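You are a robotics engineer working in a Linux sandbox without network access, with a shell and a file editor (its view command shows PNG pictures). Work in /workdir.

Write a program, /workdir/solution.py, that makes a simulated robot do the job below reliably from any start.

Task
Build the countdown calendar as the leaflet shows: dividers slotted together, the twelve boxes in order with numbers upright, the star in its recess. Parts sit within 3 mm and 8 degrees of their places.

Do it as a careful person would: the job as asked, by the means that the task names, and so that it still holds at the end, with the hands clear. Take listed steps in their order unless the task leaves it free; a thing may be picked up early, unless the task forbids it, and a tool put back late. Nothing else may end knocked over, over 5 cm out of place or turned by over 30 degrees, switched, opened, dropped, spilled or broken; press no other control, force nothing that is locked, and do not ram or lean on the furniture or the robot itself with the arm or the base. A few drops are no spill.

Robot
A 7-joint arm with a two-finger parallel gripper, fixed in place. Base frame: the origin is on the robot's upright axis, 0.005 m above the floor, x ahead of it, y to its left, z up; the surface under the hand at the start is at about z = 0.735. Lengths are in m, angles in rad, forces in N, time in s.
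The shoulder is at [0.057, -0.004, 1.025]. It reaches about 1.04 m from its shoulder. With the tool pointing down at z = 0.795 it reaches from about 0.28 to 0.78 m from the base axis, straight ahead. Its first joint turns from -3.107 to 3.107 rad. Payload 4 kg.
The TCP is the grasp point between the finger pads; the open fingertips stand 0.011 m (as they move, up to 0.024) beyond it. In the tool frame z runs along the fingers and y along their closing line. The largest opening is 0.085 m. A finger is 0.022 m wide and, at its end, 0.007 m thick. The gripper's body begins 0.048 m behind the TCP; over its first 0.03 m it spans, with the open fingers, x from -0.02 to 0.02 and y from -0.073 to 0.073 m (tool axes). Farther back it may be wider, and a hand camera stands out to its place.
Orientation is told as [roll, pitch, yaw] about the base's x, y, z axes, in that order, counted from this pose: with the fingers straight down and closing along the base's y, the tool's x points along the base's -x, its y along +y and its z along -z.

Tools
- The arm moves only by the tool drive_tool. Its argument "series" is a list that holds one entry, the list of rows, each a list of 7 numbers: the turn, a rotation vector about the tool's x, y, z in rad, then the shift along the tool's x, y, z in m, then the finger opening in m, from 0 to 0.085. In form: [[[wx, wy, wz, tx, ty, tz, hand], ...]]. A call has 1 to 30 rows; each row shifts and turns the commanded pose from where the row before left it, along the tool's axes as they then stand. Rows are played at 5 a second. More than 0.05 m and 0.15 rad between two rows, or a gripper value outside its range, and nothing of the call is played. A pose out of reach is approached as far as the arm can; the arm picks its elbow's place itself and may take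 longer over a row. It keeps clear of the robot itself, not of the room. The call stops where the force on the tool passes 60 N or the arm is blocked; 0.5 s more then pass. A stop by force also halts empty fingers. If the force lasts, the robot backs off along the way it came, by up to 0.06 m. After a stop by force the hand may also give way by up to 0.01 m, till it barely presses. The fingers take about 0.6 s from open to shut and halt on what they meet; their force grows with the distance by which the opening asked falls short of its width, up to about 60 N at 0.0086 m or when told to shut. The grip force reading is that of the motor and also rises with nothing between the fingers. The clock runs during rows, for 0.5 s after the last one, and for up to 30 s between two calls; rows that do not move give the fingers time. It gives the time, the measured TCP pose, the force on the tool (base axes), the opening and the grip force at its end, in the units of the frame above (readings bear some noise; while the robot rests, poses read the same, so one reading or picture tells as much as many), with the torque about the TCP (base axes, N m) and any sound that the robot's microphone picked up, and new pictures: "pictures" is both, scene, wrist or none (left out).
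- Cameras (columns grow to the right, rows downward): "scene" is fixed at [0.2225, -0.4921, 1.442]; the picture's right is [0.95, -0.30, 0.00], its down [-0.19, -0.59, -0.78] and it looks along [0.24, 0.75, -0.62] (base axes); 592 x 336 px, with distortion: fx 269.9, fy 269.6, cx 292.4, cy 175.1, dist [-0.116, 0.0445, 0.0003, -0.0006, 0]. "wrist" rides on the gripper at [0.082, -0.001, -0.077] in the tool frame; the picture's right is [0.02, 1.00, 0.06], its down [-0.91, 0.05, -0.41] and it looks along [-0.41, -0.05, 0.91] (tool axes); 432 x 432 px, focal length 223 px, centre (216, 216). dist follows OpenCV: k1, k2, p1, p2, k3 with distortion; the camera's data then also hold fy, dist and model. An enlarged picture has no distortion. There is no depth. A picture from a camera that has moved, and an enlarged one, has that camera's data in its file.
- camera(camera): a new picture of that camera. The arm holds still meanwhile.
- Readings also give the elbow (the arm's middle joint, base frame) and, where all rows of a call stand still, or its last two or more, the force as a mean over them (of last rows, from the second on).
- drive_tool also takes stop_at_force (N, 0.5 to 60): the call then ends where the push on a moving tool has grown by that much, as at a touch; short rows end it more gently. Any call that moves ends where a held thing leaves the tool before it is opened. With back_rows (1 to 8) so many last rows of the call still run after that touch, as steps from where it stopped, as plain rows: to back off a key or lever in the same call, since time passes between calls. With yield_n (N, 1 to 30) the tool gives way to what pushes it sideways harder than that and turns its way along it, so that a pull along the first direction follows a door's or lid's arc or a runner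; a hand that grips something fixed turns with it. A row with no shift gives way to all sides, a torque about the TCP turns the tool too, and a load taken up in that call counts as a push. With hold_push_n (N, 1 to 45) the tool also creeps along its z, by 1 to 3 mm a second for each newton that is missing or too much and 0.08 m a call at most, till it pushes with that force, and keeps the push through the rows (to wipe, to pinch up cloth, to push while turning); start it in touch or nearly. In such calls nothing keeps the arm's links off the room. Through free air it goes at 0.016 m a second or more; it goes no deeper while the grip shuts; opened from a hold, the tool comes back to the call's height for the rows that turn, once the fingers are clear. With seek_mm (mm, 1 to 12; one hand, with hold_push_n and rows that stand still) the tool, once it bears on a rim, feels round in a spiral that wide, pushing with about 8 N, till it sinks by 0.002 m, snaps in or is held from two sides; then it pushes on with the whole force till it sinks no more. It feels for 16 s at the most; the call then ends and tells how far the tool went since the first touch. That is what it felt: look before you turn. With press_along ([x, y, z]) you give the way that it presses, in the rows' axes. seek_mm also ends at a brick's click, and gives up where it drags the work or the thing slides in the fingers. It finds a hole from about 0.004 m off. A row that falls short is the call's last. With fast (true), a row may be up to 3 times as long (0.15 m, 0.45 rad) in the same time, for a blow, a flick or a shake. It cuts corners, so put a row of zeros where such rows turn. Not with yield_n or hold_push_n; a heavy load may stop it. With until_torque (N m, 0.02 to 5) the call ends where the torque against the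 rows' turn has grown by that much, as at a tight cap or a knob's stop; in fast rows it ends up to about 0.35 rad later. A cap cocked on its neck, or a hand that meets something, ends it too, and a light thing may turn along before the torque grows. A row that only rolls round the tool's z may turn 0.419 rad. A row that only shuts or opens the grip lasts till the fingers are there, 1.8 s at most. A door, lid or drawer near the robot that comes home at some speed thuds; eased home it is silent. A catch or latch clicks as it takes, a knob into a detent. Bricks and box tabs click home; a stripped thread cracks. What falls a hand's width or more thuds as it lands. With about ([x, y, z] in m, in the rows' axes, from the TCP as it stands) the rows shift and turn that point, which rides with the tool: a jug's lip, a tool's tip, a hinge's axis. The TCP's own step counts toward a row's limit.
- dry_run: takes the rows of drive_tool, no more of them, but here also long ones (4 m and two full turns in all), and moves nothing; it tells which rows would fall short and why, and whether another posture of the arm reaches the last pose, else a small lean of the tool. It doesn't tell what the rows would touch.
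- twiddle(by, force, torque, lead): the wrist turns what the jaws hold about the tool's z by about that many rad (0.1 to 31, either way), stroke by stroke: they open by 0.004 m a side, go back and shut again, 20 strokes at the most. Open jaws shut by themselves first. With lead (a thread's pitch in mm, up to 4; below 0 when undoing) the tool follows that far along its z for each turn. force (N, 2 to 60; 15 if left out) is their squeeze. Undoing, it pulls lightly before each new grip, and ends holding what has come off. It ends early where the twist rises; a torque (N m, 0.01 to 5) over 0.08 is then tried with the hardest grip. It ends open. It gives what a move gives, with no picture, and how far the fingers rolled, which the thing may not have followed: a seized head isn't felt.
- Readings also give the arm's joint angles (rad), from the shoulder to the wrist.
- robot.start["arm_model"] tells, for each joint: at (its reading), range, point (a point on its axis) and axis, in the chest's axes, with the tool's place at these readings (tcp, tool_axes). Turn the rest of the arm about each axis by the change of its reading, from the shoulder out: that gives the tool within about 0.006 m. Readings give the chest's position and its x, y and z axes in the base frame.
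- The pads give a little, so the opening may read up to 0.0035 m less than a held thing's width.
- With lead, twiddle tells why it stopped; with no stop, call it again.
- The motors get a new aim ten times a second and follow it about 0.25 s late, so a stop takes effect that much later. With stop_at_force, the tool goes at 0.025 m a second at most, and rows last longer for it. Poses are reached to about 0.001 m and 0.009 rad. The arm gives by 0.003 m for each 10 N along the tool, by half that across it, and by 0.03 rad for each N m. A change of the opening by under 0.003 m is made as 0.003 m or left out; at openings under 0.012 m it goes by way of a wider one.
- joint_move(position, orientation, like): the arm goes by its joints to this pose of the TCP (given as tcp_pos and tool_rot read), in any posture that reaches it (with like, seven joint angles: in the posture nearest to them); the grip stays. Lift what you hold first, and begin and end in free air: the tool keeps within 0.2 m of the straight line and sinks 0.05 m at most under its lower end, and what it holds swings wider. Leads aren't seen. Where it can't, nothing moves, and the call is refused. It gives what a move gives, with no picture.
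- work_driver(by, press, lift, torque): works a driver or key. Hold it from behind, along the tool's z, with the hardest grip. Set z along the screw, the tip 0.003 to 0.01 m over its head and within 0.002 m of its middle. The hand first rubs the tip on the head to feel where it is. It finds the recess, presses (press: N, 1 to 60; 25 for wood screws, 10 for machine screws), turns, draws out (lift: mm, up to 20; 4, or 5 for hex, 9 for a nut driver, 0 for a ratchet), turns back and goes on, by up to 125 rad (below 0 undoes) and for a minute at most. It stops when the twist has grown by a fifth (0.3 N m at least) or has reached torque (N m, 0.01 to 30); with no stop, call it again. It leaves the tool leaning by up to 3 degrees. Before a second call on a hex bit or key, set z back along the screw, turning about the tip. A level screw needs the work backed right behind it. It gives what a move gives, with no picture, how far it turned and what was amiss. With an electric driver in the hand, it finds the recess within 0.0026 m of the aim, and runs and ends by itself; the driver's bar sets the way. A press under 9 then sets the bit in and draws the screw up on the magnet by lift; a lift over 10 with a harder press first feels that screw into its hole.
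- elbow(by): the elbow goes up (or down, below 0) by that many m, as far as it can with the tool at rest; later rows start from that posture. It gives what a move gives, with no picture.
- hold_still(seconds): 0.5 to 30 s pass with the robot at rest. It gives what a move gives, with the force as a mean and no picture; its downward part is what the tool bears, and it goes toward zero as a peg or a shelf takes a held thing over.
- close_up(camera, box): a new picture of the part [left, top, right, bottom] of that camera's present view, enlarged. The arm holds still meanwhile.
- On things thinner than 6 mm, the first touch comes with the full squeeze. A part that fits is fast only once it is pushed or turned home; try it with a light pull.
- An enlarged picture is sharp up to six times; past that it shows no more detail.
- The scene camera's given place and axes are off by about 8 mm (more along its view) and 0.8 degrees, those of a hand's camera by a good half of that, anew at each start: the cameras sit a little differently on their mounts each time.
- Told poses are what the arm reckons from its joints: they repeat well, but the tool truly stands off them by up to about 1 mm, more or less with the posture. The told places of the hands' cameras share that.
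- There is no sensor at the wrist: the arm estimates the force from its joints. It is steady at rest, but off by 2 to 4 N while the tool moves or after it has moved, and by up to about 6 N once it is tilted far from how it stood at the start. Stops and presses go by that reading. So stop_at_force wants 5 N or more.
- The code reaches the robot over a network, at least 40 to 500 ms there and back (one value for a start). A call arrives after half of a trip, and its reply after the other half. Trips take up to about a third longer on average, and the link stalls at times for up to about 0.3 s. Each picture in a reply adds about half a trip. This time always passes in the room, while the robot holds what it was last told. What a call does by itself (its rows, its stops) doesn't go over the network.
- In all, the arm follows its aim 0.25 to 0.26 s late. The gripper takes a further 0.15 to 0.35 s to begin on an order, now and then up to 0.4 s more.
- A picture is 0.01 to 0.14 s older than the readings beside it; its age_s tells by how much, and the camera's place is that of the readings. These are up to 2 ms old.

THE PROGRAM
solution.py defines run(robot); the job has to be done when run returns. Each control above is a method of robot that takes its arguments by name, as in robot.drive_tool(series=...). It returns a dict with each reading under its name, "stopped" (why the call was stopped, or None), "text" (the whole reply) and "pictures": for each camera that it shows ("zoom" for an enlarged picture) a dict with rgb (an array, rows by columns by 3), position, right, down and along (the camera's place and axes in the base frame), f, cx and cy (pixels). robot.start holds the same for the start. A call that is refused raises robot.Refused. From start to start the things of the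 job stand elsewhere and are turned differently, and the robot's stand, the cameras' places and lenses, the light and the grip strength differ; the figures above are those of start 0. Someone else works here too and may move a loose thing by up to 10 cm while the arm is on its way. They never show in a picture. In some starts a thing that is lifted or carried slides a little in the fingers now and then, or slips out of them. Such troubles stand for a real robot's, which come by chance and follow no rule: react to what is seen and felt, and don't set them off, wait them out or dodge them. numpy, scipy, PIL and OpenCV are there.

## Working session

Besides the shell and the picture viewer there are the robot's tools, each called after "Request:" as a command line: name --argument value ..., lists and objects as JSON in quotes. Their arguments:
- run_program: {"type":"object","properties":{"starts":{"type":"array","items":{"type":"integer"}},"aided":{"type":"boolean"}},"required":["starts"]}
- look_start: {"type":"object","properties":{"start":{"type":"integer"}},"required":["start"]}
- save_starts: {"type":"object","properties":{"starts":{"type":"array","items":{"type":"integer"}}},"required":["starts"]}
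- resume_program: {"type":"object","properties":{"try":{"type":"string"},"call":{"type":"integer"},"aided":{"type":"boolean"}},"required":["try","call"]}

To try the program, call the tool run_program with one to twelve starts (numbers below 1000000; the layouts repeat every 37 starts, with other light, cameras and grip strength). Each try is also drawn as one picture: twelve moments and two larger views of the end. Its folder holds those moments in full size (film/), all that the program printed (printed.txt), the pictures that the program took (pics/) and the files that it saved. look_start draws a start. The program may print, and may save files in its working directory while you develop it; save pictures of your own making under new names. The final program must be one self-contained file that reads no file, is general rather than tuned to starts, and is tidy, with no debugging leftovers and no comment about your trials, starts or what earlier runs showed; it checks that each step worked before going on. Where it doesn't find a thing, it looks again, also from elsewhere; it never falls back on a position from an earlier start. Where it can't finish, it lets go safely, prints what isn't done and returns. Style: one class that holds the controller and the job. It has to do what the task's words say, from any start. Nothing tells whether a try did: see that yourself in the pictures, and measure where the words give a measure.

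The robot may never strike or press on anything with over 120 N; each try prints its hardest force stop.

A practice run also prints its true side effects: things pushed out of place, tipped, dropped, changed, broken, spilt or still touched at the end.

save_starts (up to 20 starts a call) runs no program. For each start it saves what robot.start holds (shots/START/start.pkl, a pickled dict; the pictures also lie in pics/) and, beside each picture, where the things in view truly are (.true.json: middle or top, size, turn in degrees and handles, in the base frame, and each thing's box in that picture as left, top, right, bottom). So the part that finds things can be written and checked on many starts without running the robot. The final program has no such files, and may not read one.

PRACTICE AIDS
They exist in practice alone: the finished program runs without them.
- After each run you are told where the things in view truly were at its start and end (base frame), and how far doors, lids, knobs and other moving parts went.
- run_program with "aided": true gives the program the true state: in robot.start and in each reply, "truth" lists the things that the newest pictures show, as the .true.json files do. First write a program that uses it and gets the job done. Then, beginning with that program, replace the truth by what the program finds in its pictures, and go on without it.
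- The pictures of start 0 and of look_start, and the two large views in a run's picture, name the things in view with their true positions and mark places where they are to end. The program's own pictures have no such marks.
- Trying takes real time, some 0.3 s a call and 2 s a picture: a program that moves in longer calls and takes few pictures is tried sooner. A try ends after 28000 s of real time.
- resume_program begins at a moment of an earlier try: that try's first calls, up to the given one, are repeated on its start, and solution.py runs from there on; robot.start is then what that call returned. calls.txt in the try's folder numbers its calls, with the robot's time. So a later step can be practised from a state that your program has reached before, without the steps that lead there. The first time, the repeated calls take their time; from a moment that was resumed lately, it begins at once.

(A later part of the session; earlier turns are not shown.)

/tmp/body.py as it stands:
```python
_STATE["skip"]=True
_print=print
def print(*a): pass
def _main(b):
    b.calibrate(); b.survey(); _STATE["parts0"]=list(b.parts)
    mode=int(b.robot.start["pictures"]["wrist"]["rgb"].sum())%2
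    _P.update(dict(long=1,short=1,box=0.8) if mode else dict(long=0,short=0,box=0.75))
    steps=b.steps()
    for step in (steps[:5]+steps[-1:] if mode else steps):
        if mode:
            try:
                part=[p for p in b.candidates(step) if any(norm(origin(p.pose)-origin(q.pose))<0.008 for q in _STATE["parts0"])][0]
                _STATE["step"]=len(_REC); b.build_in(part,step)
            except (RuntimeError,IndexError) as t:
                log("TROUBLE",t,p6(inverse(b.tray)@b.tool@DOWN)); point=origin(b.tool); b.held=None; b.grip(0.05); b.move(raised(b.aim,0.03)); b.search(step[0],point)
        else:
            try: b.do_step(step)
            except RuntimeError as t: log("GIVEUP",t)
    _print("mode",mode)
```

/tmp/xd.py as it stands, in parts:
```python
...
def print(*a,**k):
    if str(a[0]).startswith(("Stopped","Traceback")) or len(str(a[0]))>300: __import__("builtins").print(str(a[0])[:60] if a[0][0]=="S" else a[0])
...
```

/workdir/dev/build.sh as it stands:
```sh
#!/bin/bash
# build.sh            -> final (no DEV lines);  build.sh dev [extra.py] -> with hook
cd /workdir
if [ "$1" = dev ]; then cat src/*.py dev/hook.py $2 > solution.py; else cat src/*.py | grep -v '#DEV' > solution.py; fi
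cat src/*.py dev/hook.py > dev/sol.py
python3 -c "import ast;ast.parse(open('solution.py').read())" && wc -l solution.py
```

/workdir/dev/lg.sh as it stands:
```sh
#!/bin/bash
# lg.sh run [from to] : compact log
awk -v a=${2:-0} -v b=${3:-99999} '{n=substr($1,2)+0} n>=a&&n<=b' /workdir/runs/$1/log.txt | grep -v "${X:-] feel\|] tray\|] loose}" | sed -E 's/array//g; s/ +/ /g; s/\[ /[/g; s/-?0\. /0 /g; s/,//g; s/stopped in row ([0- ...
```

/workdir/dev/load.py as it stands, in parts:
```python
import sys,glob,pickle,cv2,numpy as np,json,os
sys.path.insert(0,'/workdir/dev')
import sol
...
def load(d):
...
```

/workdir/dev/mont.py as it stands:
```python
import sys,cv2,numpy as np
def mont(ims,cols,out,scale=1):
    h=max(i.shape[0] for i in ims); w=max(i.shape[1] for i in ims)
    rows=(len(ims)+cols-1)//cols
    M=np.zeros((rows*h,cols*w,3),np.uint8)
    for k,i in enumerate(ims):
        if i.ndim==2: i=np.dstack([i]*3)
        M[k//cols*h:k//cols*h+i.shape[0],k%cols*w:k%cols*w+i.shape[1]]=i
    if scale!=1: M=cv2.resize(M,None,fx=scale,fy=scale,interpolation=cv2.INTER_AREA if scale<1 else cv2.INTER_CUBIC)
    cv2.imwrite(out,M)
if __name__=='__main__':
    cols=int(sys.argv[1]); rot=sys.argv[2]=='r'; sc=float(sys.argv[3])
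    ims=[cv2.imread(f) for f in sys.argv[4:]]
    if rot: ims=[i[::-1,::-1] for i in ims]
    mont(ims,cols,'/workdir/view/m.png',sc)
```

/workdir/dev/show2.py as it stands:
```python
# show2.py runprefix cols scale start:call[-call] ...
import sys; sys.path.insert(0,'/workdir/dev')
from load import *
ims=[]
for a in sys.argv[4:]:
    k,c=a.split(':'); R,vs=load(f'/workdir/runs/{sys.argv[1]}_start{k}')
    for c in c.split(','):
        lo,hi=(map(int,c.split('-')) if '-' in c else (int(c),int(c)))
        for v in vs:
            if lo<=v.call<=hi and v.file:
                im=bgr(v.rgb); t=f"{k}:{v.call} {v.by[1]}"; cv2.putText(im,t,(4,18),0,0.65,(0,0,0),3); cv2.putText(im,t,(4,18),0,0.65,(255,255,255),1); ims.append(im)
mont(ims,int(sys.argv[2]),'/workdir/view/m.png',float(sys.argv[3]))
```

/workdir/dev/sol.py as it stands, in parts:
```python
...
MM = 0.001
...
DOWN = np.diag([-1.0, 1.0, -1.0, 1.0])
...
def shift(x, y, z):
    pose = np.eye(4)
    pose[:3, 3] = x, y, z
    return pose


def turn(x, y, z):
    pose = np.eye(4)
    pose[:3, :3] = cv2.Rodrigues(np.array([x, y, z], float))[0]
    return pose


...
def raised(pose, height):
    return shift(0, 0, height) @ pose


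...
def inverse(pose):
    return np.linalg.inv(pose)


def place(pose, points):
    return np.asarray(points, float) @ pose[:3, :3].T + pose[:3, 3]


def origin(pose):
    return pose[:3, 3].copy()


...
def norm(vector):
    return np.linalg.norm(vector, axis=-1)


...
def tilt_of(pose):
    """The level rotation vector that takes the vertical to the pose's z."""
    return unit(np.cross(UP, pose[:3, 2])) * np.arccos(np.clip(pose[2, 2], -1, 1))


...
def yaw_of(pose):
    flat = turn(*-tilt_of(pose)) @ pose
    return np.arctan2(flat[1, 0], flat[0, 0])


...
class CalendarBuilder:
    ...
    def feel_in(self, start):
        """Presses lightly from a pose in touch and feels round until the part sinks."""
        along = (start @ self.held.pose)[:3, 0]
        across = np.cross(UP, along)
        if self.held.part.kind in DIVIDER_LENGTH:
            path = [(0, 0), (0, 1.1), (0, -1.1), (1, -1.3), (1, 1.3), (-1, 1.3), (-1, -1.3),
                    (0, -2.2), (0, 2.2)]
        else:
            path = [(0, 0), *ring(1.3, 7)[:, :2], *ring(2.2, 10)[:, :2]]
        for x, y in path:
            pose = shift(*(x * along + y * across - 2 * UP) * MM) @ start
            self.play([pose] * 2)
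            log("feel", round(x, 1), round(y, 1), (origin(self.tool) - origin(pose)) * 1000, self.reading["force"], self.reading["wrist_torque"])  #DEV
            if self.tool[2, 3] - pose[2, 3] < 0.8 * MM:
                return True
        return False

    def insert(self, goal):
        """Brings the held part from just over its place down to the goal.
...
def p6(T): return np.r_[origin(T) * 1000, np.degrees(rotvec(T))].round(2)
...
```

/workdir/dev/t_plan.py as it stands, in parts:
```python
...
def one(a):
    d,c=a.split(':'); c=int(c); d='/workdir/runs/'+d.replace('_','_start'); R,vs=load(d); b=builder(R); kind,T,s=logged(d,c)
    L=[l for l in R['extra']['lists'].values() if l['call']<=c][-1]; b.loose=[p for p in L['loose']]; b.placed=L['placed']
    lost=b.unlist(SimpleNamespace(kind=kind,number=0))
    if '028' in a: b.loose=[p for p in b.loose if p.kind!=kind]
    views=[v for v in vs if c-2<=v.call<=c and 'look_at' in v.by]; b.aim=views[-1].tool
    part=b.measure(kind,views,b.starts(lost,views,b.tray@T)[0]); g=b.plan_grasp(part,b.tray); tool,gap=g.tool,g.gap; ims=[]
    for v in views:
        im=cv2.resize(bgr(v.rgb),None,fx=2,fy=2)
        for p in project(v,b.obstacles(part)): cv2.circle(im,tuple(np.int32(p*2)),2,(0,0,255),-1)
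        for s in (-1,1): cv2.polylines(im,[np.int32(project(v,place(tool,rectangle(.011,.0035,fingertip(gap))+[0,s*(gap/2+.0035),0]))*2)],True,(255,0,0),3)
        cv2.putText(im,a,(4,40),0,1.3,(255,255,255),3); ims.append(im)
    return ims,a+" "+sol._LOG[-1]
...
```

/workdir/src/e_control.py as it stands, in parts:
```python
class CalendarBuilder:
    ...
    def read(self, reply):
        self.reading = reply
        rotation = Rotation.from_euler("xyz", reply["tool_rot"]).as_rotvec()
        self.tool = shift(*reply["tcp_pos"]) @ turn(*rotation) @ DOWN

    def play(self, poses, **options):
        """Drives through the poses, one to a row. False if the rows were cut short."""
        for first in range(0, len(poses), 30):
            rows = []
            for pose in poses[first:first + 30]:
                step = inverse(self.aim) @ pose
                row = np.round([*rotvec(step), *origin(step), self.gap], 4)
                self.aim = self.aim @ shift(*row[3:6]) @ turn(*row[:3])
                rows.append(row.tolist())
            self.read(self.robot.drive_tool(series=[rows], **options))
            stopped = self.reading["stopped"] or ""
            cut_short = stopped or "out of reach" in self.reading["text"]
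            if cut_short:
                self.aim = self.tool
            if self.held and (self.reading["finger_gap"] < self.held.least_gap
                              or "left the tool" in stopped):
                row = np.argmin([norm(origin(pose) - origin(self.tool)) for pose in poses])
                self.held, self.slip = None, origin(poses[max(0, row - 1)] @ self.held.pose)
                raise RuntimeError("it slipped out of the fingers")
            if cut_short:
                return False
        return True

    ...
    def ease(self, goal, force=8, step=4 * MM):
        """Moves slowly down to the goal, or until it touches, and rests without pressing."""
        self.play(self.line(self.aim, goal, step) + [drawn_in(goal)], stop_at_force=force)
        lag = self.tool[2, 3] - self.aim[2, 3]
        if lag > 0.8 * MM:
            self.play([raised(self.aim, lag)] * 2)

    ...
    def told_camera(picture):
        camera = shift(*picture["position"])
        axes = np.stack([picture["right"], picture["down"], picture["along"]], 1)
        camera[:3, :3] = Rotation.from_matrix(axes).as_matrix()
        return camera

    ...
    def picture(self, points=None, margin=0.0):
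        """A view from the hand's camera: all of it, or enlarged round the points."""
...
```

```bash
cd /workdir && grep -v "^ " runs/034_start159/log.txt | cut -c1-260; python3 - <<'EOF'
import pickle
R=pickle.load(open('runs/034_start159/rec.pkl','rb'))['rec']
for i in range(len(R)):
    n,k,q=R[i]; print(i+1,n,len(k.get('series',[[]])[0]),q.get('clock'),q.get('tcp_pos'),q.get('tool_rot'),q.get('joint angles'))
EOF
X='] feel\|] loose\|] rate\|calib' dev/lg.sh 034_start152 80 175 | cut -c1-130
```

```text
[6] KEY out of reach, approached as far as the arm can row 1 (row 1: joint 1 at its end (1 is at the shoulder); short by 0.006 m and 0.052 rad)
[6] Traceback (most recent call last):
ValueError: not enough values to unpack (expected 2, got 0)

During handling of the above exception, another exception occurred:

Traceback (most recent call last):
numpy.linalg.LinAlgError: 0-dimensional array given. Array must be at least two-dimensional

[6] real time 11.54 cpu 5.582
1 close_up 0 None None None None
2 drive_tool 9 6.7 [0.3856, 0.2736, 1.1025] [0.0, -0.004, -0.852] [3.035, -0.457, 1.92, 1.391, 0.431, 1.585, 1.215]
3 close_up 0 None None None None
4 drive_tool 5 10.5 [0.4438, 0.2877, 0.9566] [0.0, 0.0, -0.382] [3.061, -0.808, 1.85, 1.552, 0.785, 1.384, 1.478]
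5 close_up 0 None None None None
6 drive_tool 8 12.4 [0.4407, 0.2899, 0.9566] [-0.012, -0.028, -0.421] [3.061, -1.007, 1.557, 1.559, 1.03, 1.609, 1.232]
[80] tray 0.9447 188 [0.07 -0.06 -0.53 0 -0.03 0.03]
[84] STOP row 17 [-0.9 -0.6 1.2] 0.0029
[84] sunk [-0.0117 0.4661 26.879 ] [-0.9 -0.6 1.2]
[86] sunk [0.1883 0.7661 0.179 ] [-0.4 0.2 1.3]
[88] grasp 0.4551 1.508 [0 0 7.38 0 0 0 ] 0.0109 0
[92] look long (0 0.9 ([-0.3 0.3 -0.3 0  0  0 ]) ([-0.3 -21.  -0.3 0  0  0 ]))
[92] ===== short 0
[92] grasp 0.1703 -1.284 [0 0 7.38 0 0 180 ] 0.0109 0
[96] look short (0 0.87 ([-0.3 0.2 0.1 4.2 0  0.1]) ([217.6 32.3 -4.9 7.7 -0.1 0.2]))
[96] grasp 0.1819 -1.273 [0 0 7.38 0 0 180 ] 0.0109 0
[99] gripped 0.5983 20.5 [-1.8 -1.2 1.8] [-0.45 -1.33 7.13 0.17 0.91 179.73]
[102] hold 0.7059 24 [0.0683 0.0797 0.2702] [0.0032 -0.0222 -0.0667] [0.5341 0.0797 7.4041]
[103] tray 0.9817 161 [-0.74 2.72 -0.04 0.01 0.01 0.42]
[105] STOP row 23 [-0.9 -0.6 0.4] 0.0029
[105] sunk [0.2476 0.474 17.291 ] [-0.9 -0.6 0.4]
[116] hold 0.7647 26 [-0.1738 0.0169 0.125 ] [0.0007 -0.0061 -0.048 ] [0.3602 0.0967 7.5291]
[117] tray 0.9697 160 [-0.07 -0.12 -0.27 -0.01 0.01 0.07]
[119] STOP row 24 [-0.4 -0.7 1.3] 0.0029
[119] sunk [-0.485 0.2143 17.0663] [-0.4 -0.7 1.3]
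[132] set down [-1.04 0.31 0.45 0.29 -0.19 -0.07] [0.8 -2.5 2.8] [1.002 1.129 0.3 0.733 -0.281 1.312 1.639]
[134] grasp 0.2336 1.523 [0 0 7.38 0 0 180 ] 0.0109 0
[138] look short None
[144] fallen 0.5129 [-1.6 55.37 -27.5 -93.58 0.45 6.06]
[150] look short (0 0.83 ([0.8 0.2 -29.  6.8 -179.5 6.4]) ([-2.5 55.3 -27.7 -89.4 -2.6 2.5]))
[150] grasp F 11.76 -1.363 [-0.52 0 22.92 0 -25.78 0 ] 0.03704 11.28
[151] LATE [-1.01 -1.13 -6.06 0.43 0.06 -0.3 ] [3.6 -2.5 8.4]
[152] LATE [-1.08 -1.07 -6.03 0.56 0.18 -0.15] [3.7 -2.6 8.2]
[152] SHORT [20.46 42.07 41.45 -39.29 -1.11 -172.43] [11.24 42.65 24.8 -39.05 -0.21 -172.47] [0.913 1.171 0.621 0.885 -0.998 1.461
[153] LATE [0.06 -1.21 -6.25 0.13 0.18 0.27] [3.7 -5.9 13.7]
[154] LATE [-0.68 -0.97 -5.9 0.13 0.12 0.27] [6.5 -7.2 26.3]
[154] SHORT [20.46 42.07 41.45 -39.29 -1.11 -172.43] [11.51 42.49 24.5 -39.18 -1. -172.75] [0.915 1.18 0.632 0.874 -1.007 1.473 -0
[155] LATE [-1.01 0.33 9.4 -0.57 -0.51 -0.35] [-0.3 0.4 -1.0]
[156] LATE [-0.77 0.15 9.7 -0.69 -0.51 -0.35] [-0.3 0.3 -1.0]
[157] UNWOUND [0.908 0.386 -0.028 1.443 0.016 1.312 -0.108]
[158] LATE [-1.52 -0.79 -5.77 0.47 -0.05 -0.09] [2.7 -2.9 9.7]
[159] LATE [-1.52 -0.79 -5.77 0.47 -0.05 -0.09] [2.7 -3.0 9.3]
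[159] SHORT [20.46 42.07 41.45 -39.29 -1.11 -172.43] [10.72 42.34 24.8 -39.39 -0.37 -172.42] [0.737 1.124 0.113 0.876 -0.562 1.299
[159] TROUBLE the arm doesn't get to where it should [10.72 42.34 24.8 -39.39 -0.37 -172.42]
[161] LATE [0.78 0.77 7.42 -0.58 -0.29 -0.26] [0.2 0.4 -2.0]
[162] LATE [0.63 0.82 7.6 -0.58 -0.29 -0.26] [0.1 0.3 -2.0]
[162] grasp F 14.49 1.459 [-59.25 0 22.92 40.16 0 175.46] 0.03304 10.85
[168] look short (0 0.81 ([0.4 0.4 0.2 -1.  0  0.2]) ([-2.1 55.6 -28.  -90.4 -2.5 2.6]))
[168] grasp F 14.47 1.313 [40.37 0 22.92 40.16 0 175.46] 0.03704 11.28
[170] STOP row 3s [-3.1 -2.0 1.3] 0.0376
[170] TROUBLE something is in the fingers' way [-52.11 38.47 18.2 0.79 -25.77 3.21]
[172] grasp F 16.55 -1.283 [-55.32 0 22.92 0 -25.78 0 ] 0.03304 10.9
```

```bash
cd /workdir && python3 dev/show2.py 034 4 1 152:94,96,102,103,116,117,136,148; X='] loose' dev/lg.sh 034_start152 103 131 | grep "feel" | cut -c1-100; python3 - <<'EOF'
import pickle,glob,numpy as np
for f in sorted(glob.glob('/workdir/shots/*/start.pkl'),key=lambda f:int(f.split('/')[-2])):
    s=pickle.load(open(f,'rb')); j=s['joint angles']
    if j[1]<0.1 or j[5]<0.3 or abs(j[2])>1.6 or abs(j[4])>1.2: print(f.split('/')[-2],j)
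print(len(glob.glob('/workdir/shots/*/start.pkl')))
EOF
```

```text
[106] feel 0 0 [0.1 0 1.9] [-1.8 -1.9 3.7] [-0.04 -0.19 -0.03]
[107] feel 0 1.1 [0.8379 -0.7127 1.8 ] [-0.4 -1.1 3.3] [0.0 -0.22 -0.02]
[108] feel 0 -1.1 [-0.7379 0.6127 1.8 ] [-1.3 -0.4 3.3] [0.01 -0.2 -0.04]
[109] feel 1 -1.3 [-1.4381 -0.0194 1.8 ] [-2.7 -1.1 3.8] [-0.01 -0.17 -0.04]
[110] feel 1 1.3 [0.4423 -1.504 1.8 ] [-2.2 -3.4 4.1] [-0.03 -0.23 -0.05]
[111] feel -1 1.3 [1.4381 -0.1806 1.8 ] [1.2 -0.4 3.1] [0.01 -0.17 -0.01]
[112] feel -1 -1.3 [-0.3423 1.304 1.8 ] [-0.6 1.5 2.9] [0.08 -0.2 0.02]
[113] feel 0 -2.2 [-1.4758 1.0254 1.8 ] [-2.1 0.7 3.3] [0.1 -0.18 0.01]
[114] feel 0 2.2 [1.3758 -1.1254 1.8 ] [0.2 -2.9 3.7] [0.09 -0.29 0.03]
[120] feel 0 0 [0.2 0.2 2.1] [-1.0 -0.2 3.3] [0.1 -0.16 0.09]
[121] feel 0 1.1 [0.9387 -0.4118 2.1 ] [-0.2 -1.2 3.2] [0.11 -0.2 0.08]
[122] feel 0 -1.1 [-0.7387 0.7118 2.1 ] [-1.2 0.5 3.0] [0.12 -0.2 0.02]
[123] feel 1 -1.3 [-1.2382 0.1787 2.1 ] [-2.4 -0.8 3.7] [0.12 -0.2 0.03]
[124] feel 1 1.3 [0.4441 -1.2036 2.1 ] [-0.6 -2.5 3.6] [0.13 -0.23 -0.06]
[125] feel -1 1.3 [1.4382 -0.0787 2.1 ] [1.3 0.5 3.0] [0.16 -0.18 0.02]
[126] feel -1 -1.3 [-0.3441 1.4036 2.1 ] [-0.3 1.0 3.1] [0.23 -0.1 -0.01]
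[127] feel 0 -2.2 [-1.4774 1.1235 2.1 ] [-1.8 0.5 3.4] [0.28 -0.09 -0.04]
[128] feel 0 2.2 [1.3774 -1.0235 2. ] [0.7 -1.8 3.8] [0.18 -0.2 0.01]
21 [-0.593, 0.738, -1.618, 1.567, 0.74, 1.602, 2.133]
29 [-0.819, 0.764, -1.672, 1.543, 0.761, 1.66, 2.334]
37
```

View /workdir/view/m.png

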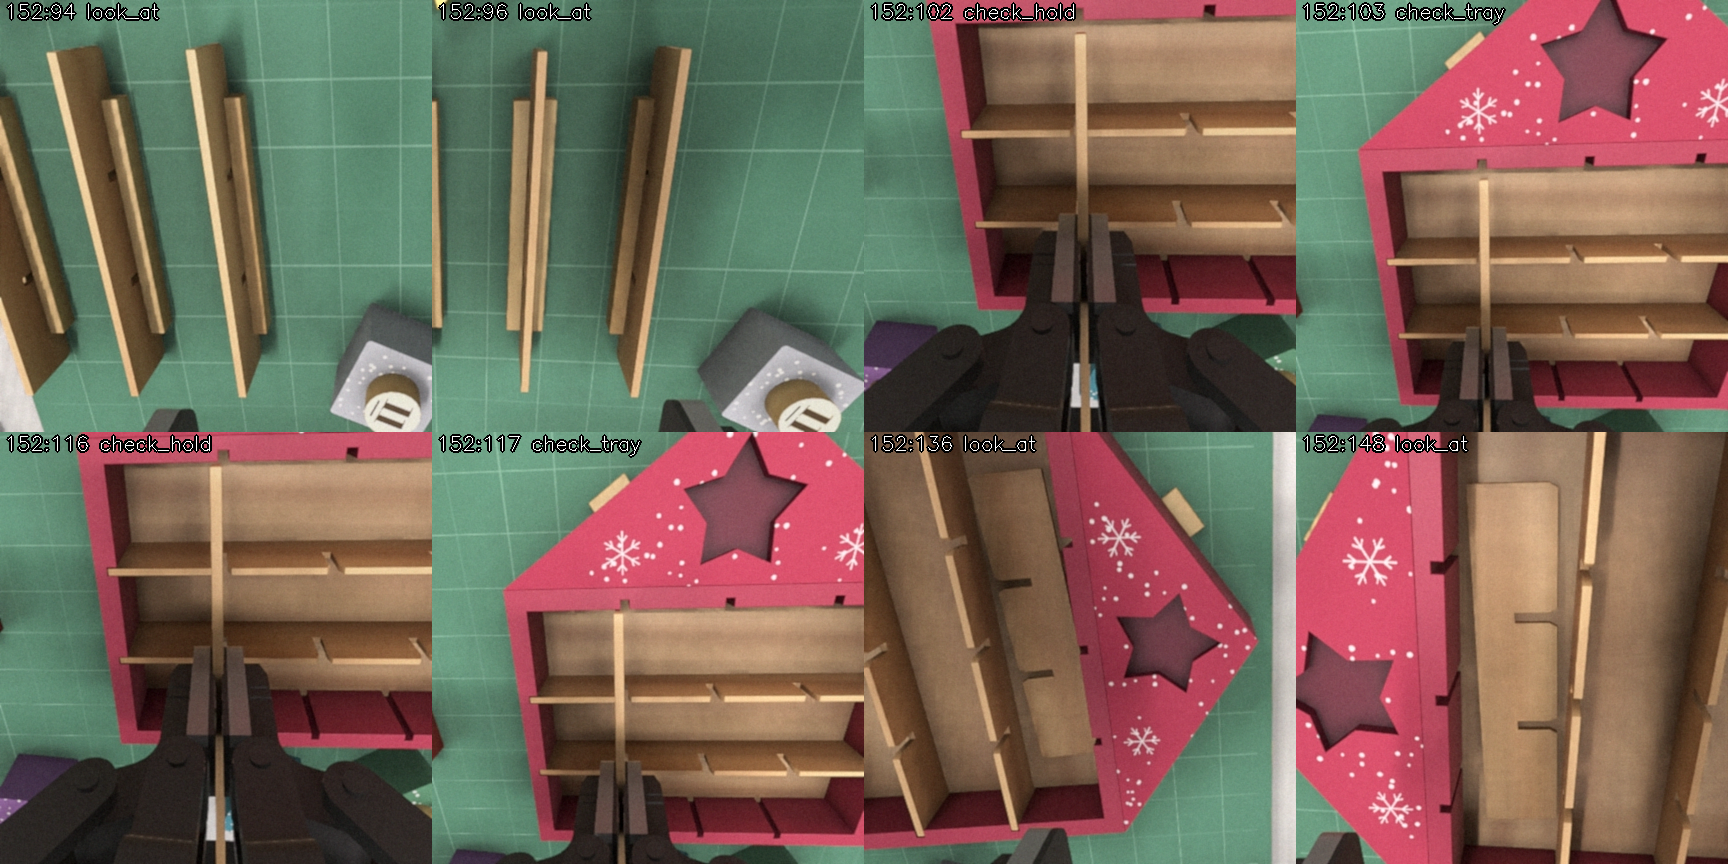

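```bash
cd /workdir && cat > dev/calls.py <<'EOF'
import sys; sys.path.insert(0,'/workdir/dev')
from load import *
d='/workdir/runs/'+sys.argv[1].replace('_','_start'); R=pickle.load(open(d+'/rec.pkl','rb')); a,z=map(int,sys.argv[2:4])
L=[l for l in R['extra'].get('lists',{}).values() if l['call']>=a]; T=L[0]['tray'] if L else R['state']['tray']; print(R['state']['scale'])
for i in range(a-1,z):
    n,k,q=R['rec'][i]
    if 'tcp_pos' in q:
        t=shift(*q['tcp_pos'])@turn(*Rotation.from_euler('xyz',q['tool_rot']).as_rotvec()); o=inverse(T)@t
        print(i+1,len(k.get('series',[[]])[0]),(origin(o)*1000).round(1),np.degrees(tilt_of(o))[:2].round(1),round(np.degrees(yaw_of(o)),1),(q['force']@T[:3,:3]).round(1),(q['wrist_torque']@T[:3,:3]).round(2),q['finger_gap'],(q['stopped'] or '')[:110])
EOF
python3 dev/calls.py 034_152 97 121; grep "] sunk" runs/03[0-4]*/log.txt | awk '{gsub(/[\[\]]/," "); if ($6>3) print $1,$2,$6}' | tr '\n' ';' | sed 's/runs\///g; s/\/log.txt://g'
```

```text
0.9672310854759675
97 5 [218.   23.6  25. ] [ 7.8 -0.1] 179.8 [-0.1 -0.8  1.3] [-0.07 -0.06  0.02] 0.0112 
98 7 [219.3  26.5   2.3] [ 7.8 -0.1] 179.8 [-0.3  0.2  2.1] [-0.15 -0.07  0.04] 0.0112 
99 2 [218.1  25.6   2. ] [ 7.2 -0.1] 179.5 [-0.6 -2.1  1.8] [-0.52 -0.06 -0.02] 0.0035 
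100 3 [219.8  26.6  19.2] [ 7.8 -0.2] 179.5 [ 0.  -3.4 -0.8] [-0.08 -0.14 -0.15] 0.0032 
101 16 [-41.8  -3.2  51.9] [-0.1  0. ] -90.4 [ 0.7 -0.4 -0.1] [-0.02  0.02  0.13] 0.0029 
104 3 [-42.7  -0.3  52.9] [0. 0.] -90.1 [ 0.4 -0.8 -0.7] [ 0.03 -0.02  0.02] 0.0029 
105 30 [-42.7   0.2  24.7] [0. 0.] -90.1 [-0.3 -1.   0.4] [ 0.05 -0.2  -0.03] 0.0029 stopped in row 23: the force on the tool changed by as much as was asked; the commanded pose now lies on the r
106 2 [-42.6   0.2  24.6] [ 0.1 -0. ] -90.1 [-0.1 -2.6  3.7] [ 0.09 -0.17 -0.03] 0.0029 
107 2 [-42.7   0.2  24.5] [ 0.2 -0.1] -90.1 [ 0.4 -1.1  3.3] [ 0.14 -0.17 -0.02] 0.0029 
108 2 [-42.5   0.2  24.5] [ 0.2 -0. ] -90.1 [-0.7 -1.1  3.3] [ 0.14 -0.15 -0.04] 0.0029 
109 2 [-42.5   0.2  24.5] [0.2 0.1] -90.1 [-1.3 -2.6  3.8] [ 0.1  -0.14 -0.04] 0.0029 
110 2 [-42.7   0.3  24.5] [ 0.1 -0.1] -90.2 [ 0.5 -4.   4.1] [ 0.13 -0.19 -0.05] 0.0029 
111 2 [-42.8  -0.   24.5] [ 0.3 -0.1] -90.1 [1.2 0.5 3.1] [ 0.12 -0.12 -0.01] 0.0029 
112 2 [-42.5  -0.1  24.5] [0.3 0.1] -90.1 [-1.4  0.8  2.9] [ 0.19 -0.1   0.02] 0.0029 
113 2 [-42.3  -0.   24.5] [0.2 0.2] -90.1 [-2.1 -0.8  3.3] [ 0.19 -0.07  0.01] 0.0029 
114 2 [-43.1   0.2  24.5] [ 0.1 -0.2] -90.1 [ 2.  -2.1  3.7] [ 0.26 -0.16  0.03] 0.0029 
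115 5 [-45.4   0.1  54.5] [0. 0.] -90.1 [-0.1 -0.5 -2.5] [-0.04 -0.17 -0.01] 0.0029 
118 3 [-42.1  -0.9  53.1] [-0.1 -0.1] -90.1 [-0.1 -0.8 -0.9] [ 0.02 -0.13 -0.1 ] 0.0029 
119 30 [-43.2  -0.5  24.6] [ 0.2 -0. ] -90.1 [ 0.1 -0.8  1.3] [ 0.05 -0.06  0.09] 0.0029 stopped in row 24: the force on the tool changed by as much as was asked; the commanded pose now lies on the r
120 2 [-43.1  -0.2  24.7] [-0.2  0.1] -90.0 [-0.6 -0.8  3.3] [ 0.18 -0.06  0.09] 0.0029 
121 2 [-43.3  -0.2  24.7] [-0.2  0. ] -90.1 [ 0.6 -1.   3.2] [ 0.21 -0.08  0.08] 0.0029 
030_start86 52 26.0856;030_start86 221 24.8802;030_start86 235 24.4863;030_start95 52 26.1083;030_start95 84 27.5442;030_start95 178 30.0704;030_start95 193 30.33;034_start150 386 26.5733;034_start151 132 12.3401;034_start151 264 26.1863;034_start151 347 27.1287;034_start152 84 26.879;034_start152 105 17.291;034_start152 119 17.0663;034_start157 75 26.8269;
```

```bash
cd /workdir && cat > /tmp/b.py <<'EOF'
def _main(b):
    r=b.robot; b.gap=0
    def tr(tag):
        o=r.camera(camera="scene"); b.read(r.hold_still(seconds=0.5))
        print(tag,p6(inverse(b.tray)@b.tool@DOWN)[:3],b.reading["force"],[(t["name"][:5],(place(inverse(b.tray),t["middle"])*1000).round(1).tolist()) for t in o["truth"] if "divider" in t["name"]][:3])
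        return o
    o=tr("stuck"); print([t for t in o["truth"] if "short" in t["name"]][0])
    t=[t for t in o["truth"] if "short" in t["name"]][0]; bx=[v for k,v in t.items() if "box" in k][0]; cx,cy=(bx[0]+bx[2])//2,(bx[1]+bx[3])//2
    r.close_up(camera="scene",box=[int(cx-49),int(cy-28),int(cx+49),int(cy+28)]); b.picture(place(b.tool,[0.03,0,0.02]),0.04)
    for f in (14,22):
        b.ease(raised(b.aim,-0.02),f,1.5*MM); tr(f)
EOF
python3 dev/mkres.py runs/034_start152 105 /tmp/b.py
```

```text
1730 solution.py
```

Request:
resume_program --try "034_start152" --call 105 --aided true

```text
start 152: the program ran to its end; ended at 167 s after 3 calls; force stops 0; side effects: count short is still touched; picture: runs/035_start152/film.png
truly, at the start (base frame, m): long divider middle [0.288, 0.662, 0.754], turned 144.0 degrees; long divider middle [0.307, 0.709, 0.754], turned 141.0 degrees; short divider middle [0.614, 0.365, 0.754], turned -41.0 degrees; short divider middle [0.643, 0.398, 0.754], turned 139.0 degrees; short divider middle [0.671, 0.431, 0.754], turned 139.0 degrees; green countdown box middle [0.389, 0.35, 0.76], turned -94.0 degrees; white countdown box middle [0.16, 0.747, 0.759], turned 126.0 degrees; gold countdown box middle [0.177, 0.548, 0.76], turned -55.0 degrees; pink countdown box middle [0.532, 0.237, 0.76], turned 38.0 degrees; blue countdown box middle [0.484, 0.287, 0.76], turned -131.0 degrees; red countdown box middle [0.287, 0.593, 0.76], turned 142.0 degrees; teal countdown box middle [0.326, 0.399, 0.76], turned 118.0 degrees; cream countdown box middle [0.621, 0.154, 0.76], turned -28.0 degrees; yellow countdown box middle [0.146, 0.671, 0.76], turned 107.0 degrees; purple countdown box middle [0.219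, 0.479, 0.76], turned -137.0 degrees; silver countdown box middle [0.526, 0.362, 0.76], turned 113.0 degrees
truly, at the end (base frame, m): long divider middle [0.442, 0.502, 0.758], turned 139.0 degrees; long divider middle [0.415, 0.47, 0.758], turned 139.0 degrees; short divider middle [0.396, 0.514, 0.775], turned 50.0 degrees; green countdown box middle [0.391, 0.352, 0.76], turned -94.0 degrees; white countdown box middle [0.159, 0.748, 0.759], turned 127.0 degrees; gold countdown box middle [0.178, 0.549, 0.76], turned -54.0 degrees; pink countdown box middle [0.535, 0.24, 0.76], turned 39.0 degrees; blue countdown box middle [0.486, 0.29, 0.76], turned -130.0 degrees; red countdown box middle [0.287, 0.594, 0.76], turned 143.0 degrees; teal countdown box middle [0.328, 0.401, 0.76], turned 118.0 degrees; cream countdown box middle [0.624, 0.157, 0.76], turned -28.0 degrees; yellow countdown box middle [0.146, 0.671, 0.76], turned 107.0 degrees; purple countdown box middle [0.22, 0.48, 0.76], turned -137.0 degrees; silver countdown box middle [0.528, 0.365, 0.76], turned 113.0 degrees; brown countdown box middle [0.706, 0.246, 0.76], turned -178.0 degrees; red calendar frame middle [0.449, 0.51, 0.756], turned -41.0 degrees
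Traceback (most recent call last):
  File "solution.py", line 1697, in run
    _main(b)
    ~~~~~^^^
  File "solution.py", line 1726, in _main
    o=tr("stuck"); print([t for t in o["truth"] if "short" in t["name"]][0])
  File "solution.py", line 1724, in tr
    print(tag,p6(inverse(b.tray)@b.tool@DOWN)[:3],b.reading["force"],[(t["name"][:5],(place(inverse(b.tray),t["middle"])*1000).round(1).tolist()) for t in o["truth"] if "divider" in t["name"]][:3])
                                                                                                            ~^^^^^^^^^^
KeyError: 'middle'
```

```bash
cd /workdir && cat > /tmp/b.py <<'EOF'
def _main(b):
    r=b.robot; b.gap=0
    def tr(tag):
        o=r.camera(camera="scene"); b.read(r.hold_still(seconds=0.5))
        print(tag,p6(inverse(b.tray)@b.tool@DOWN)[:3],b.reading["force"])
        return o
    o=tr("stuck"); t=[t for t in o["truth"] if "short" in str(t)][0]; print(t)
    P=o["pictures"]["scene"]; c=place(inverse(b.told_camera(P)),origin(b.tool)-[0,0,.02]); cx,cy=c[:2]/c[2]*P["f"]+[P["cx"],P["cy"]]
    r.close_up(camera="scene",box=[int(cx-35),int(cy-20),int(cx+35),int(cy+20)]); b.picture(place(b.tool,[0.03,0,0.02]),0.045)
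    for f in (14,22):
        b.ease(raised(b.aim,-0.017),f,1.5*MM); tr(f)
EOF
python3 dev/mkres.py runs/034_start152 105 /tmp/b.py
```

```text
1730 solution.py
```

Request:
resume_program --try "034_start152" --call 105 --aided true

```text
start 152: the program ran to its end; ended at 176 s after 12 calls; force stops 0; side effects: count short is still touched; picture: runs/036_start152/film.png
truly, at the start (base frame, m): long divider middle [0.288, 0.662, 0.754], turned 144.0 degrees; long divider middle [0.307, 0.709, 0.754], turned 141.0 degrees; short divider middle [0.614, 0.365, 0.754], turned -41.0 degrees; short divider middle [0.643, 0.398, 0.754], turned 139.0 degrees; short divider middle [0.671, 0.431, 0.754], turned 139.0 degrees; green countdown box middle [0.389, 0.35, 0.76], turned -94.0 degrees; white countdown box middle [0.16, 0.747, 0.759], turned 126.0 degrees; gold countdown box middle [0.177, 0.548, 0.76], turned -55.0 degrees; pink countdown box middle [0.532, 0.237, 0.76], turned 38.0 degrees; blue countdown box middle [0.484, 0.287, 0.76], turned -131.0 degrees; red countdown box middle [0.287, 0.593, 0.76], turned 142.0 degrees; teal countdown box middle [0.326, 0.399, 0.76], turned 118.0 degrees; cream countdown box middle [0.621, 0.154, 0.76], turned -28.0 degrees; yellow countdown box middle [0.146, 0.671, 0.76], turned 107.0 degrees; purple countdown box middle [0.219, 0.479, 0.76], turned -137.0 degrees; silver countdown box middle [0.526, 0.362, 0.76], turned 113.0 degrees
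truly, at the end (base frame, m): long divider middle [0.442, 0.501, 0.758], turned 139.0 degrees; long divider middle [0.415, 0.469, 0.758], turned 139.0 degrees; short divider middle [0.396, 0.513, 0.774], turned 50.0 degrees; green countdown box middle [0.391, 0.352, 0.76], turned -94.0 degrees; white countdown box middle [0.159, 0.748, 0.759], turned 127.0 degrees; gold countdown box middle [0.178, 0.549, 0.76], turned -54.0 degrees; pink countdown box middle [0.535, 0.24, 0.76], turned 39.0 degrees; blue countdown box middle [0.486, 0.29, 0.76], turned -130.0 degrees; red countdown box middle [0.287, 0.594, 0.76], turned 143.0 degrees; teal countdown box middle [0.328, 0.401, 0.76], turned 118.0 degrees; cream countdown box middle [0.624, 0.157, 0.76], turned -28.0 degrees; yellow countdown box middle [0.146, 0.671, 0.76], turned 107.0 degrees; purple countdown box middle [0.221, 0.48, 0.76], turned -137.0 degrees; silver countdown box middle [0.528, 0.365, 0.76], turned 113.0 degrees; brown countdown box middle [0.706, 0.246, 0.76], turned -178.0 degrees; red calendar frame middle [0.449, 0.51, 0.756], turned -41.0 degrees
stuck [-43.51   2.26  24.7 ] [-0.9, -0.7, 0.0]
{'name': 'short divider', 'centre': [0.396, 0.514, 0.775], 'size': [0.132, 0.003, 0.029], 'yaw': 50.0, 'tilt': 9, 'foot_top_z': [0.751, 0.799]}
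14 [-43.56   2.62  24.1 ] [-0.6, -0.6, -0.2]
22 [-43.68   2.91  16.9 ] [0.7, 2.0, 0.4]
```

```bash
cd /workdir && ls runs/036_start152/pics | tr '\n' ' '; python3 - <<'EOF'
import cv2,glob,numpy as np
f=sorted(glob.glob('/workdir/runs/036_start152/pics/*zoom.png'))[-2:]
ims=[cv2.imread(x) for x in f]; ims=[cv2.resize(i,None,fx=600/i.shape[0],fy=600/i.shape[0]) for i in ims]
cv2.imwrite('/workdir/view/m.png',np.hstack(ims))
EOF
```

```text
130_wrist.json 130_wrist.png 131_scene.json 131_scene.png 133_zoom.json 133_zoom.png 134_zoom.json 134_zoom.png 136_scene.json 136_scene.png 140_scene.json 140_scene.png 
```

View /workdir/view/m.png

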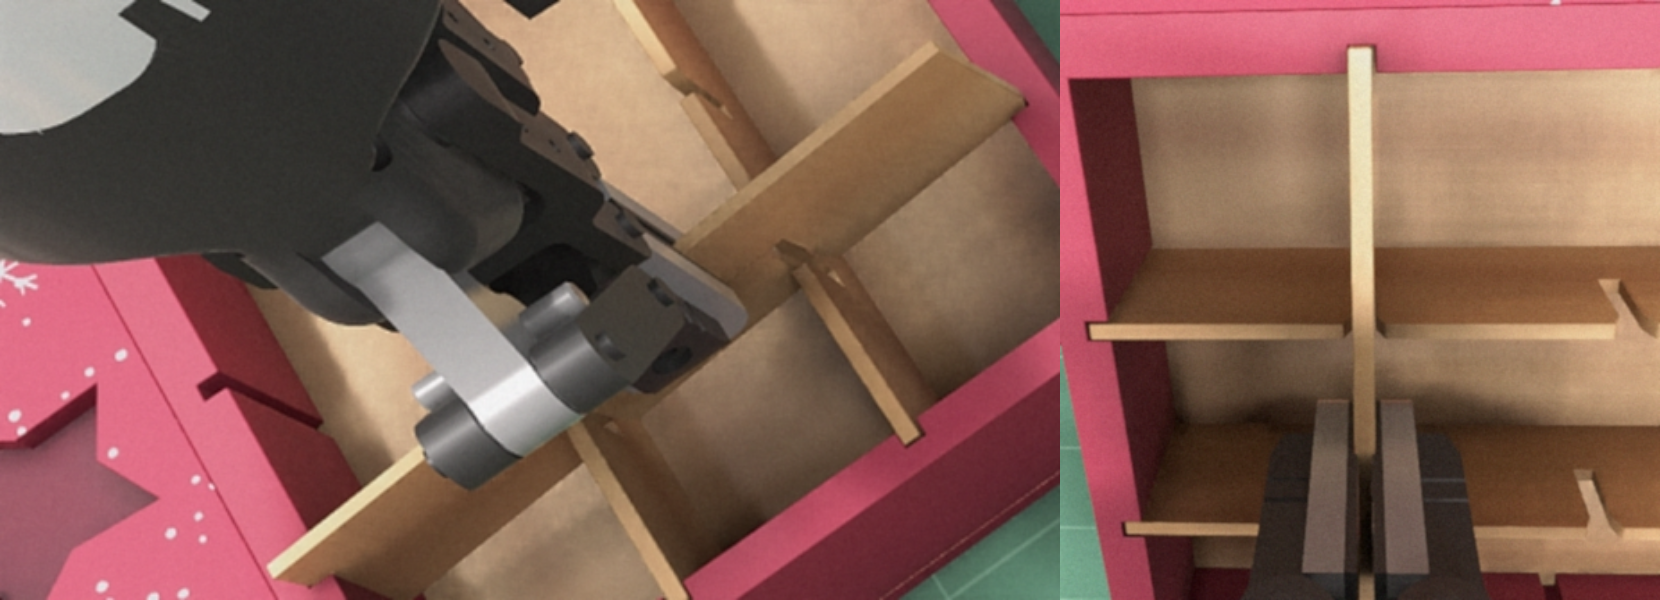

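```bash
cd /workdir && cat > /tmp/b.py <<'EOF'
_CALLS=__CALLS__
def _main(b):
    r=b.robot
    def tr(tag):
        o=r.camera(camera="wrist"); T=[t for t in o["truth"] if "short" in t["name"]]
        t=min(T,key=lambda t:norm(np.array(t["centre"])-origin(b.tool))); print(tag,t["tilt"],t["foot_top_z"],(place(inverse(b.tool),t["centre"])*1000).round(1))
    tr(98)
    for i,n,k in _CALLS:
        o=getattr(r,n)(**k)
        if n=="drive_tool": b.read(o); tr(i)
EOF
python3 - <<'EOF'
import pickle
R=pickle.load(open('/workdir/runs/034_start152/rec.pkl','rb'))['rec']
s=open('/tmp/b.py').read().replace('__CALLS__',repr([(i+1,R[i][0],R[i][1]) for i in range(98,105)])).replace('t["tilt"]','t.get("tilt")').replace('t["foot_top_z"]','t.get("foot_top_z")'); open('/tmp/b.py','w').write(s)
EOF
python3 dev/mkres.py runs/034_start152 98 /tmp/b.py
```

```text
1729 solution.py
```

Request:
resume_program --try "034_start152" --call 98 --aided true

```text
start 152: the program ran to its end; ended at 168 s after 14 calls; force stops 0; side effects: count short is still touched; picture: runs/037_start152/film.png
truly, at the start (base frame, m): long divider middle [0.288, 0.662, 0.754], turned 144.0 degrees; long divider middle [0.307, 0.709, 0.754], turned 141.0 degrees; short divider middle [0.614, 0.365, 0.754], turned -41.0 degrees; short divider middle [0.643, 0.398, 0.754], turned 139.0 degrees; short divider middle [0.671, 0.431, 0.754], turned 139.0 degrees; green countdown box middle [0.389, 0.35, 0.76], turned -94.0 degrees; white countdown box middle [0.16, 0.747, 0.759], turned 126.0 degrees; gold countdown box middle [0.177, 0.548, 0.76], turned -55.0 degrees; pink countdown box middle [0.532, 0.237, 0.76], turned 38.0 degrees; blue countdown box middle [0.484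, 0.287, 0.76], turned -131.0 degrees; red countdown box middle [0.287, 0.593, 0.76], turned 142.0 degrees; teal countdown box middle [0.326, 0.399, 0.76], turned 118.0 degrees; cream countdown box middle [0.621, 0.154, 0.76], turned -28.0 degrees; yellow countdown box middle [0.146, 0.671, 0.76], turned 107.0 degrees; purple countdown box middle [0.219, 0.479, 0.76], turned -137.0 degrees; silver countdown box middle [0.526, 0.362, 0.76], turned 113.0 degrees
truly, at the end (base frame, m): long divider middle [0.442, 0.502, 0.758], turned 139.0 degrees; long divider middle [0.415, 0.47, 0.758], turned 139.0 degrees; short divider middle [0.396, 0.514, 0.76], turned 50.0 degrees; green countdown box middle [0.391, 0.352, 0.76], turned -94.0 degrees; white countdown box middle [0.159, 0.748, 0.759], turned 127.0 degrees; gold countdown box middle [0.178, 0.549, 0.76], turned -54.0 degrees; pink countdown box middle [0.535, 0.241, 0.76], turned 39.0 degrees; blue countdown box middle [0.487, 0.29, 0.76], turned -130.0 degrees; red countdown box middle [0.287, 0.594, 0.76], turned 143.0 degrees; teal countdown box middle [0.328, 0.401, 0.76], turned 118.0 degrees; cream countdown box middle [0.625, 0.157, 0.76], turned -28.0 degrees; yellow countdown box middle [0.146, 0.671, 0.76], turned 107.0 degrees; purple countdown box middle [0.221, 0.479, 0.76], turned -137.0 degrees; silver countdown box middle [0.529, 0.365, 0.76], turned 113.0 degrees; brown countdown box middle [0.706, 0.246, 0.76], turned -178.0 degrees; green project board middle [0.425, 0.482, 0.741], turned -41.0 degrees
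98 0 [0.739, 0.768] [-0.9  1.6 20.9]
99 6 [0.739, 0.768] [-0.5 -0.  21. ]
100 8 [0.753, 0.783] [-0.4  0.5 22.1]
101 1 [0.789, 0.819] [ 0.6 -0.5 21.2]
104 1 [0.789, 0.82] [ 0.6 -1.1 21.7]
105 1 [0.745, 0.775] [ 0.4 -1.4 20.9]
```

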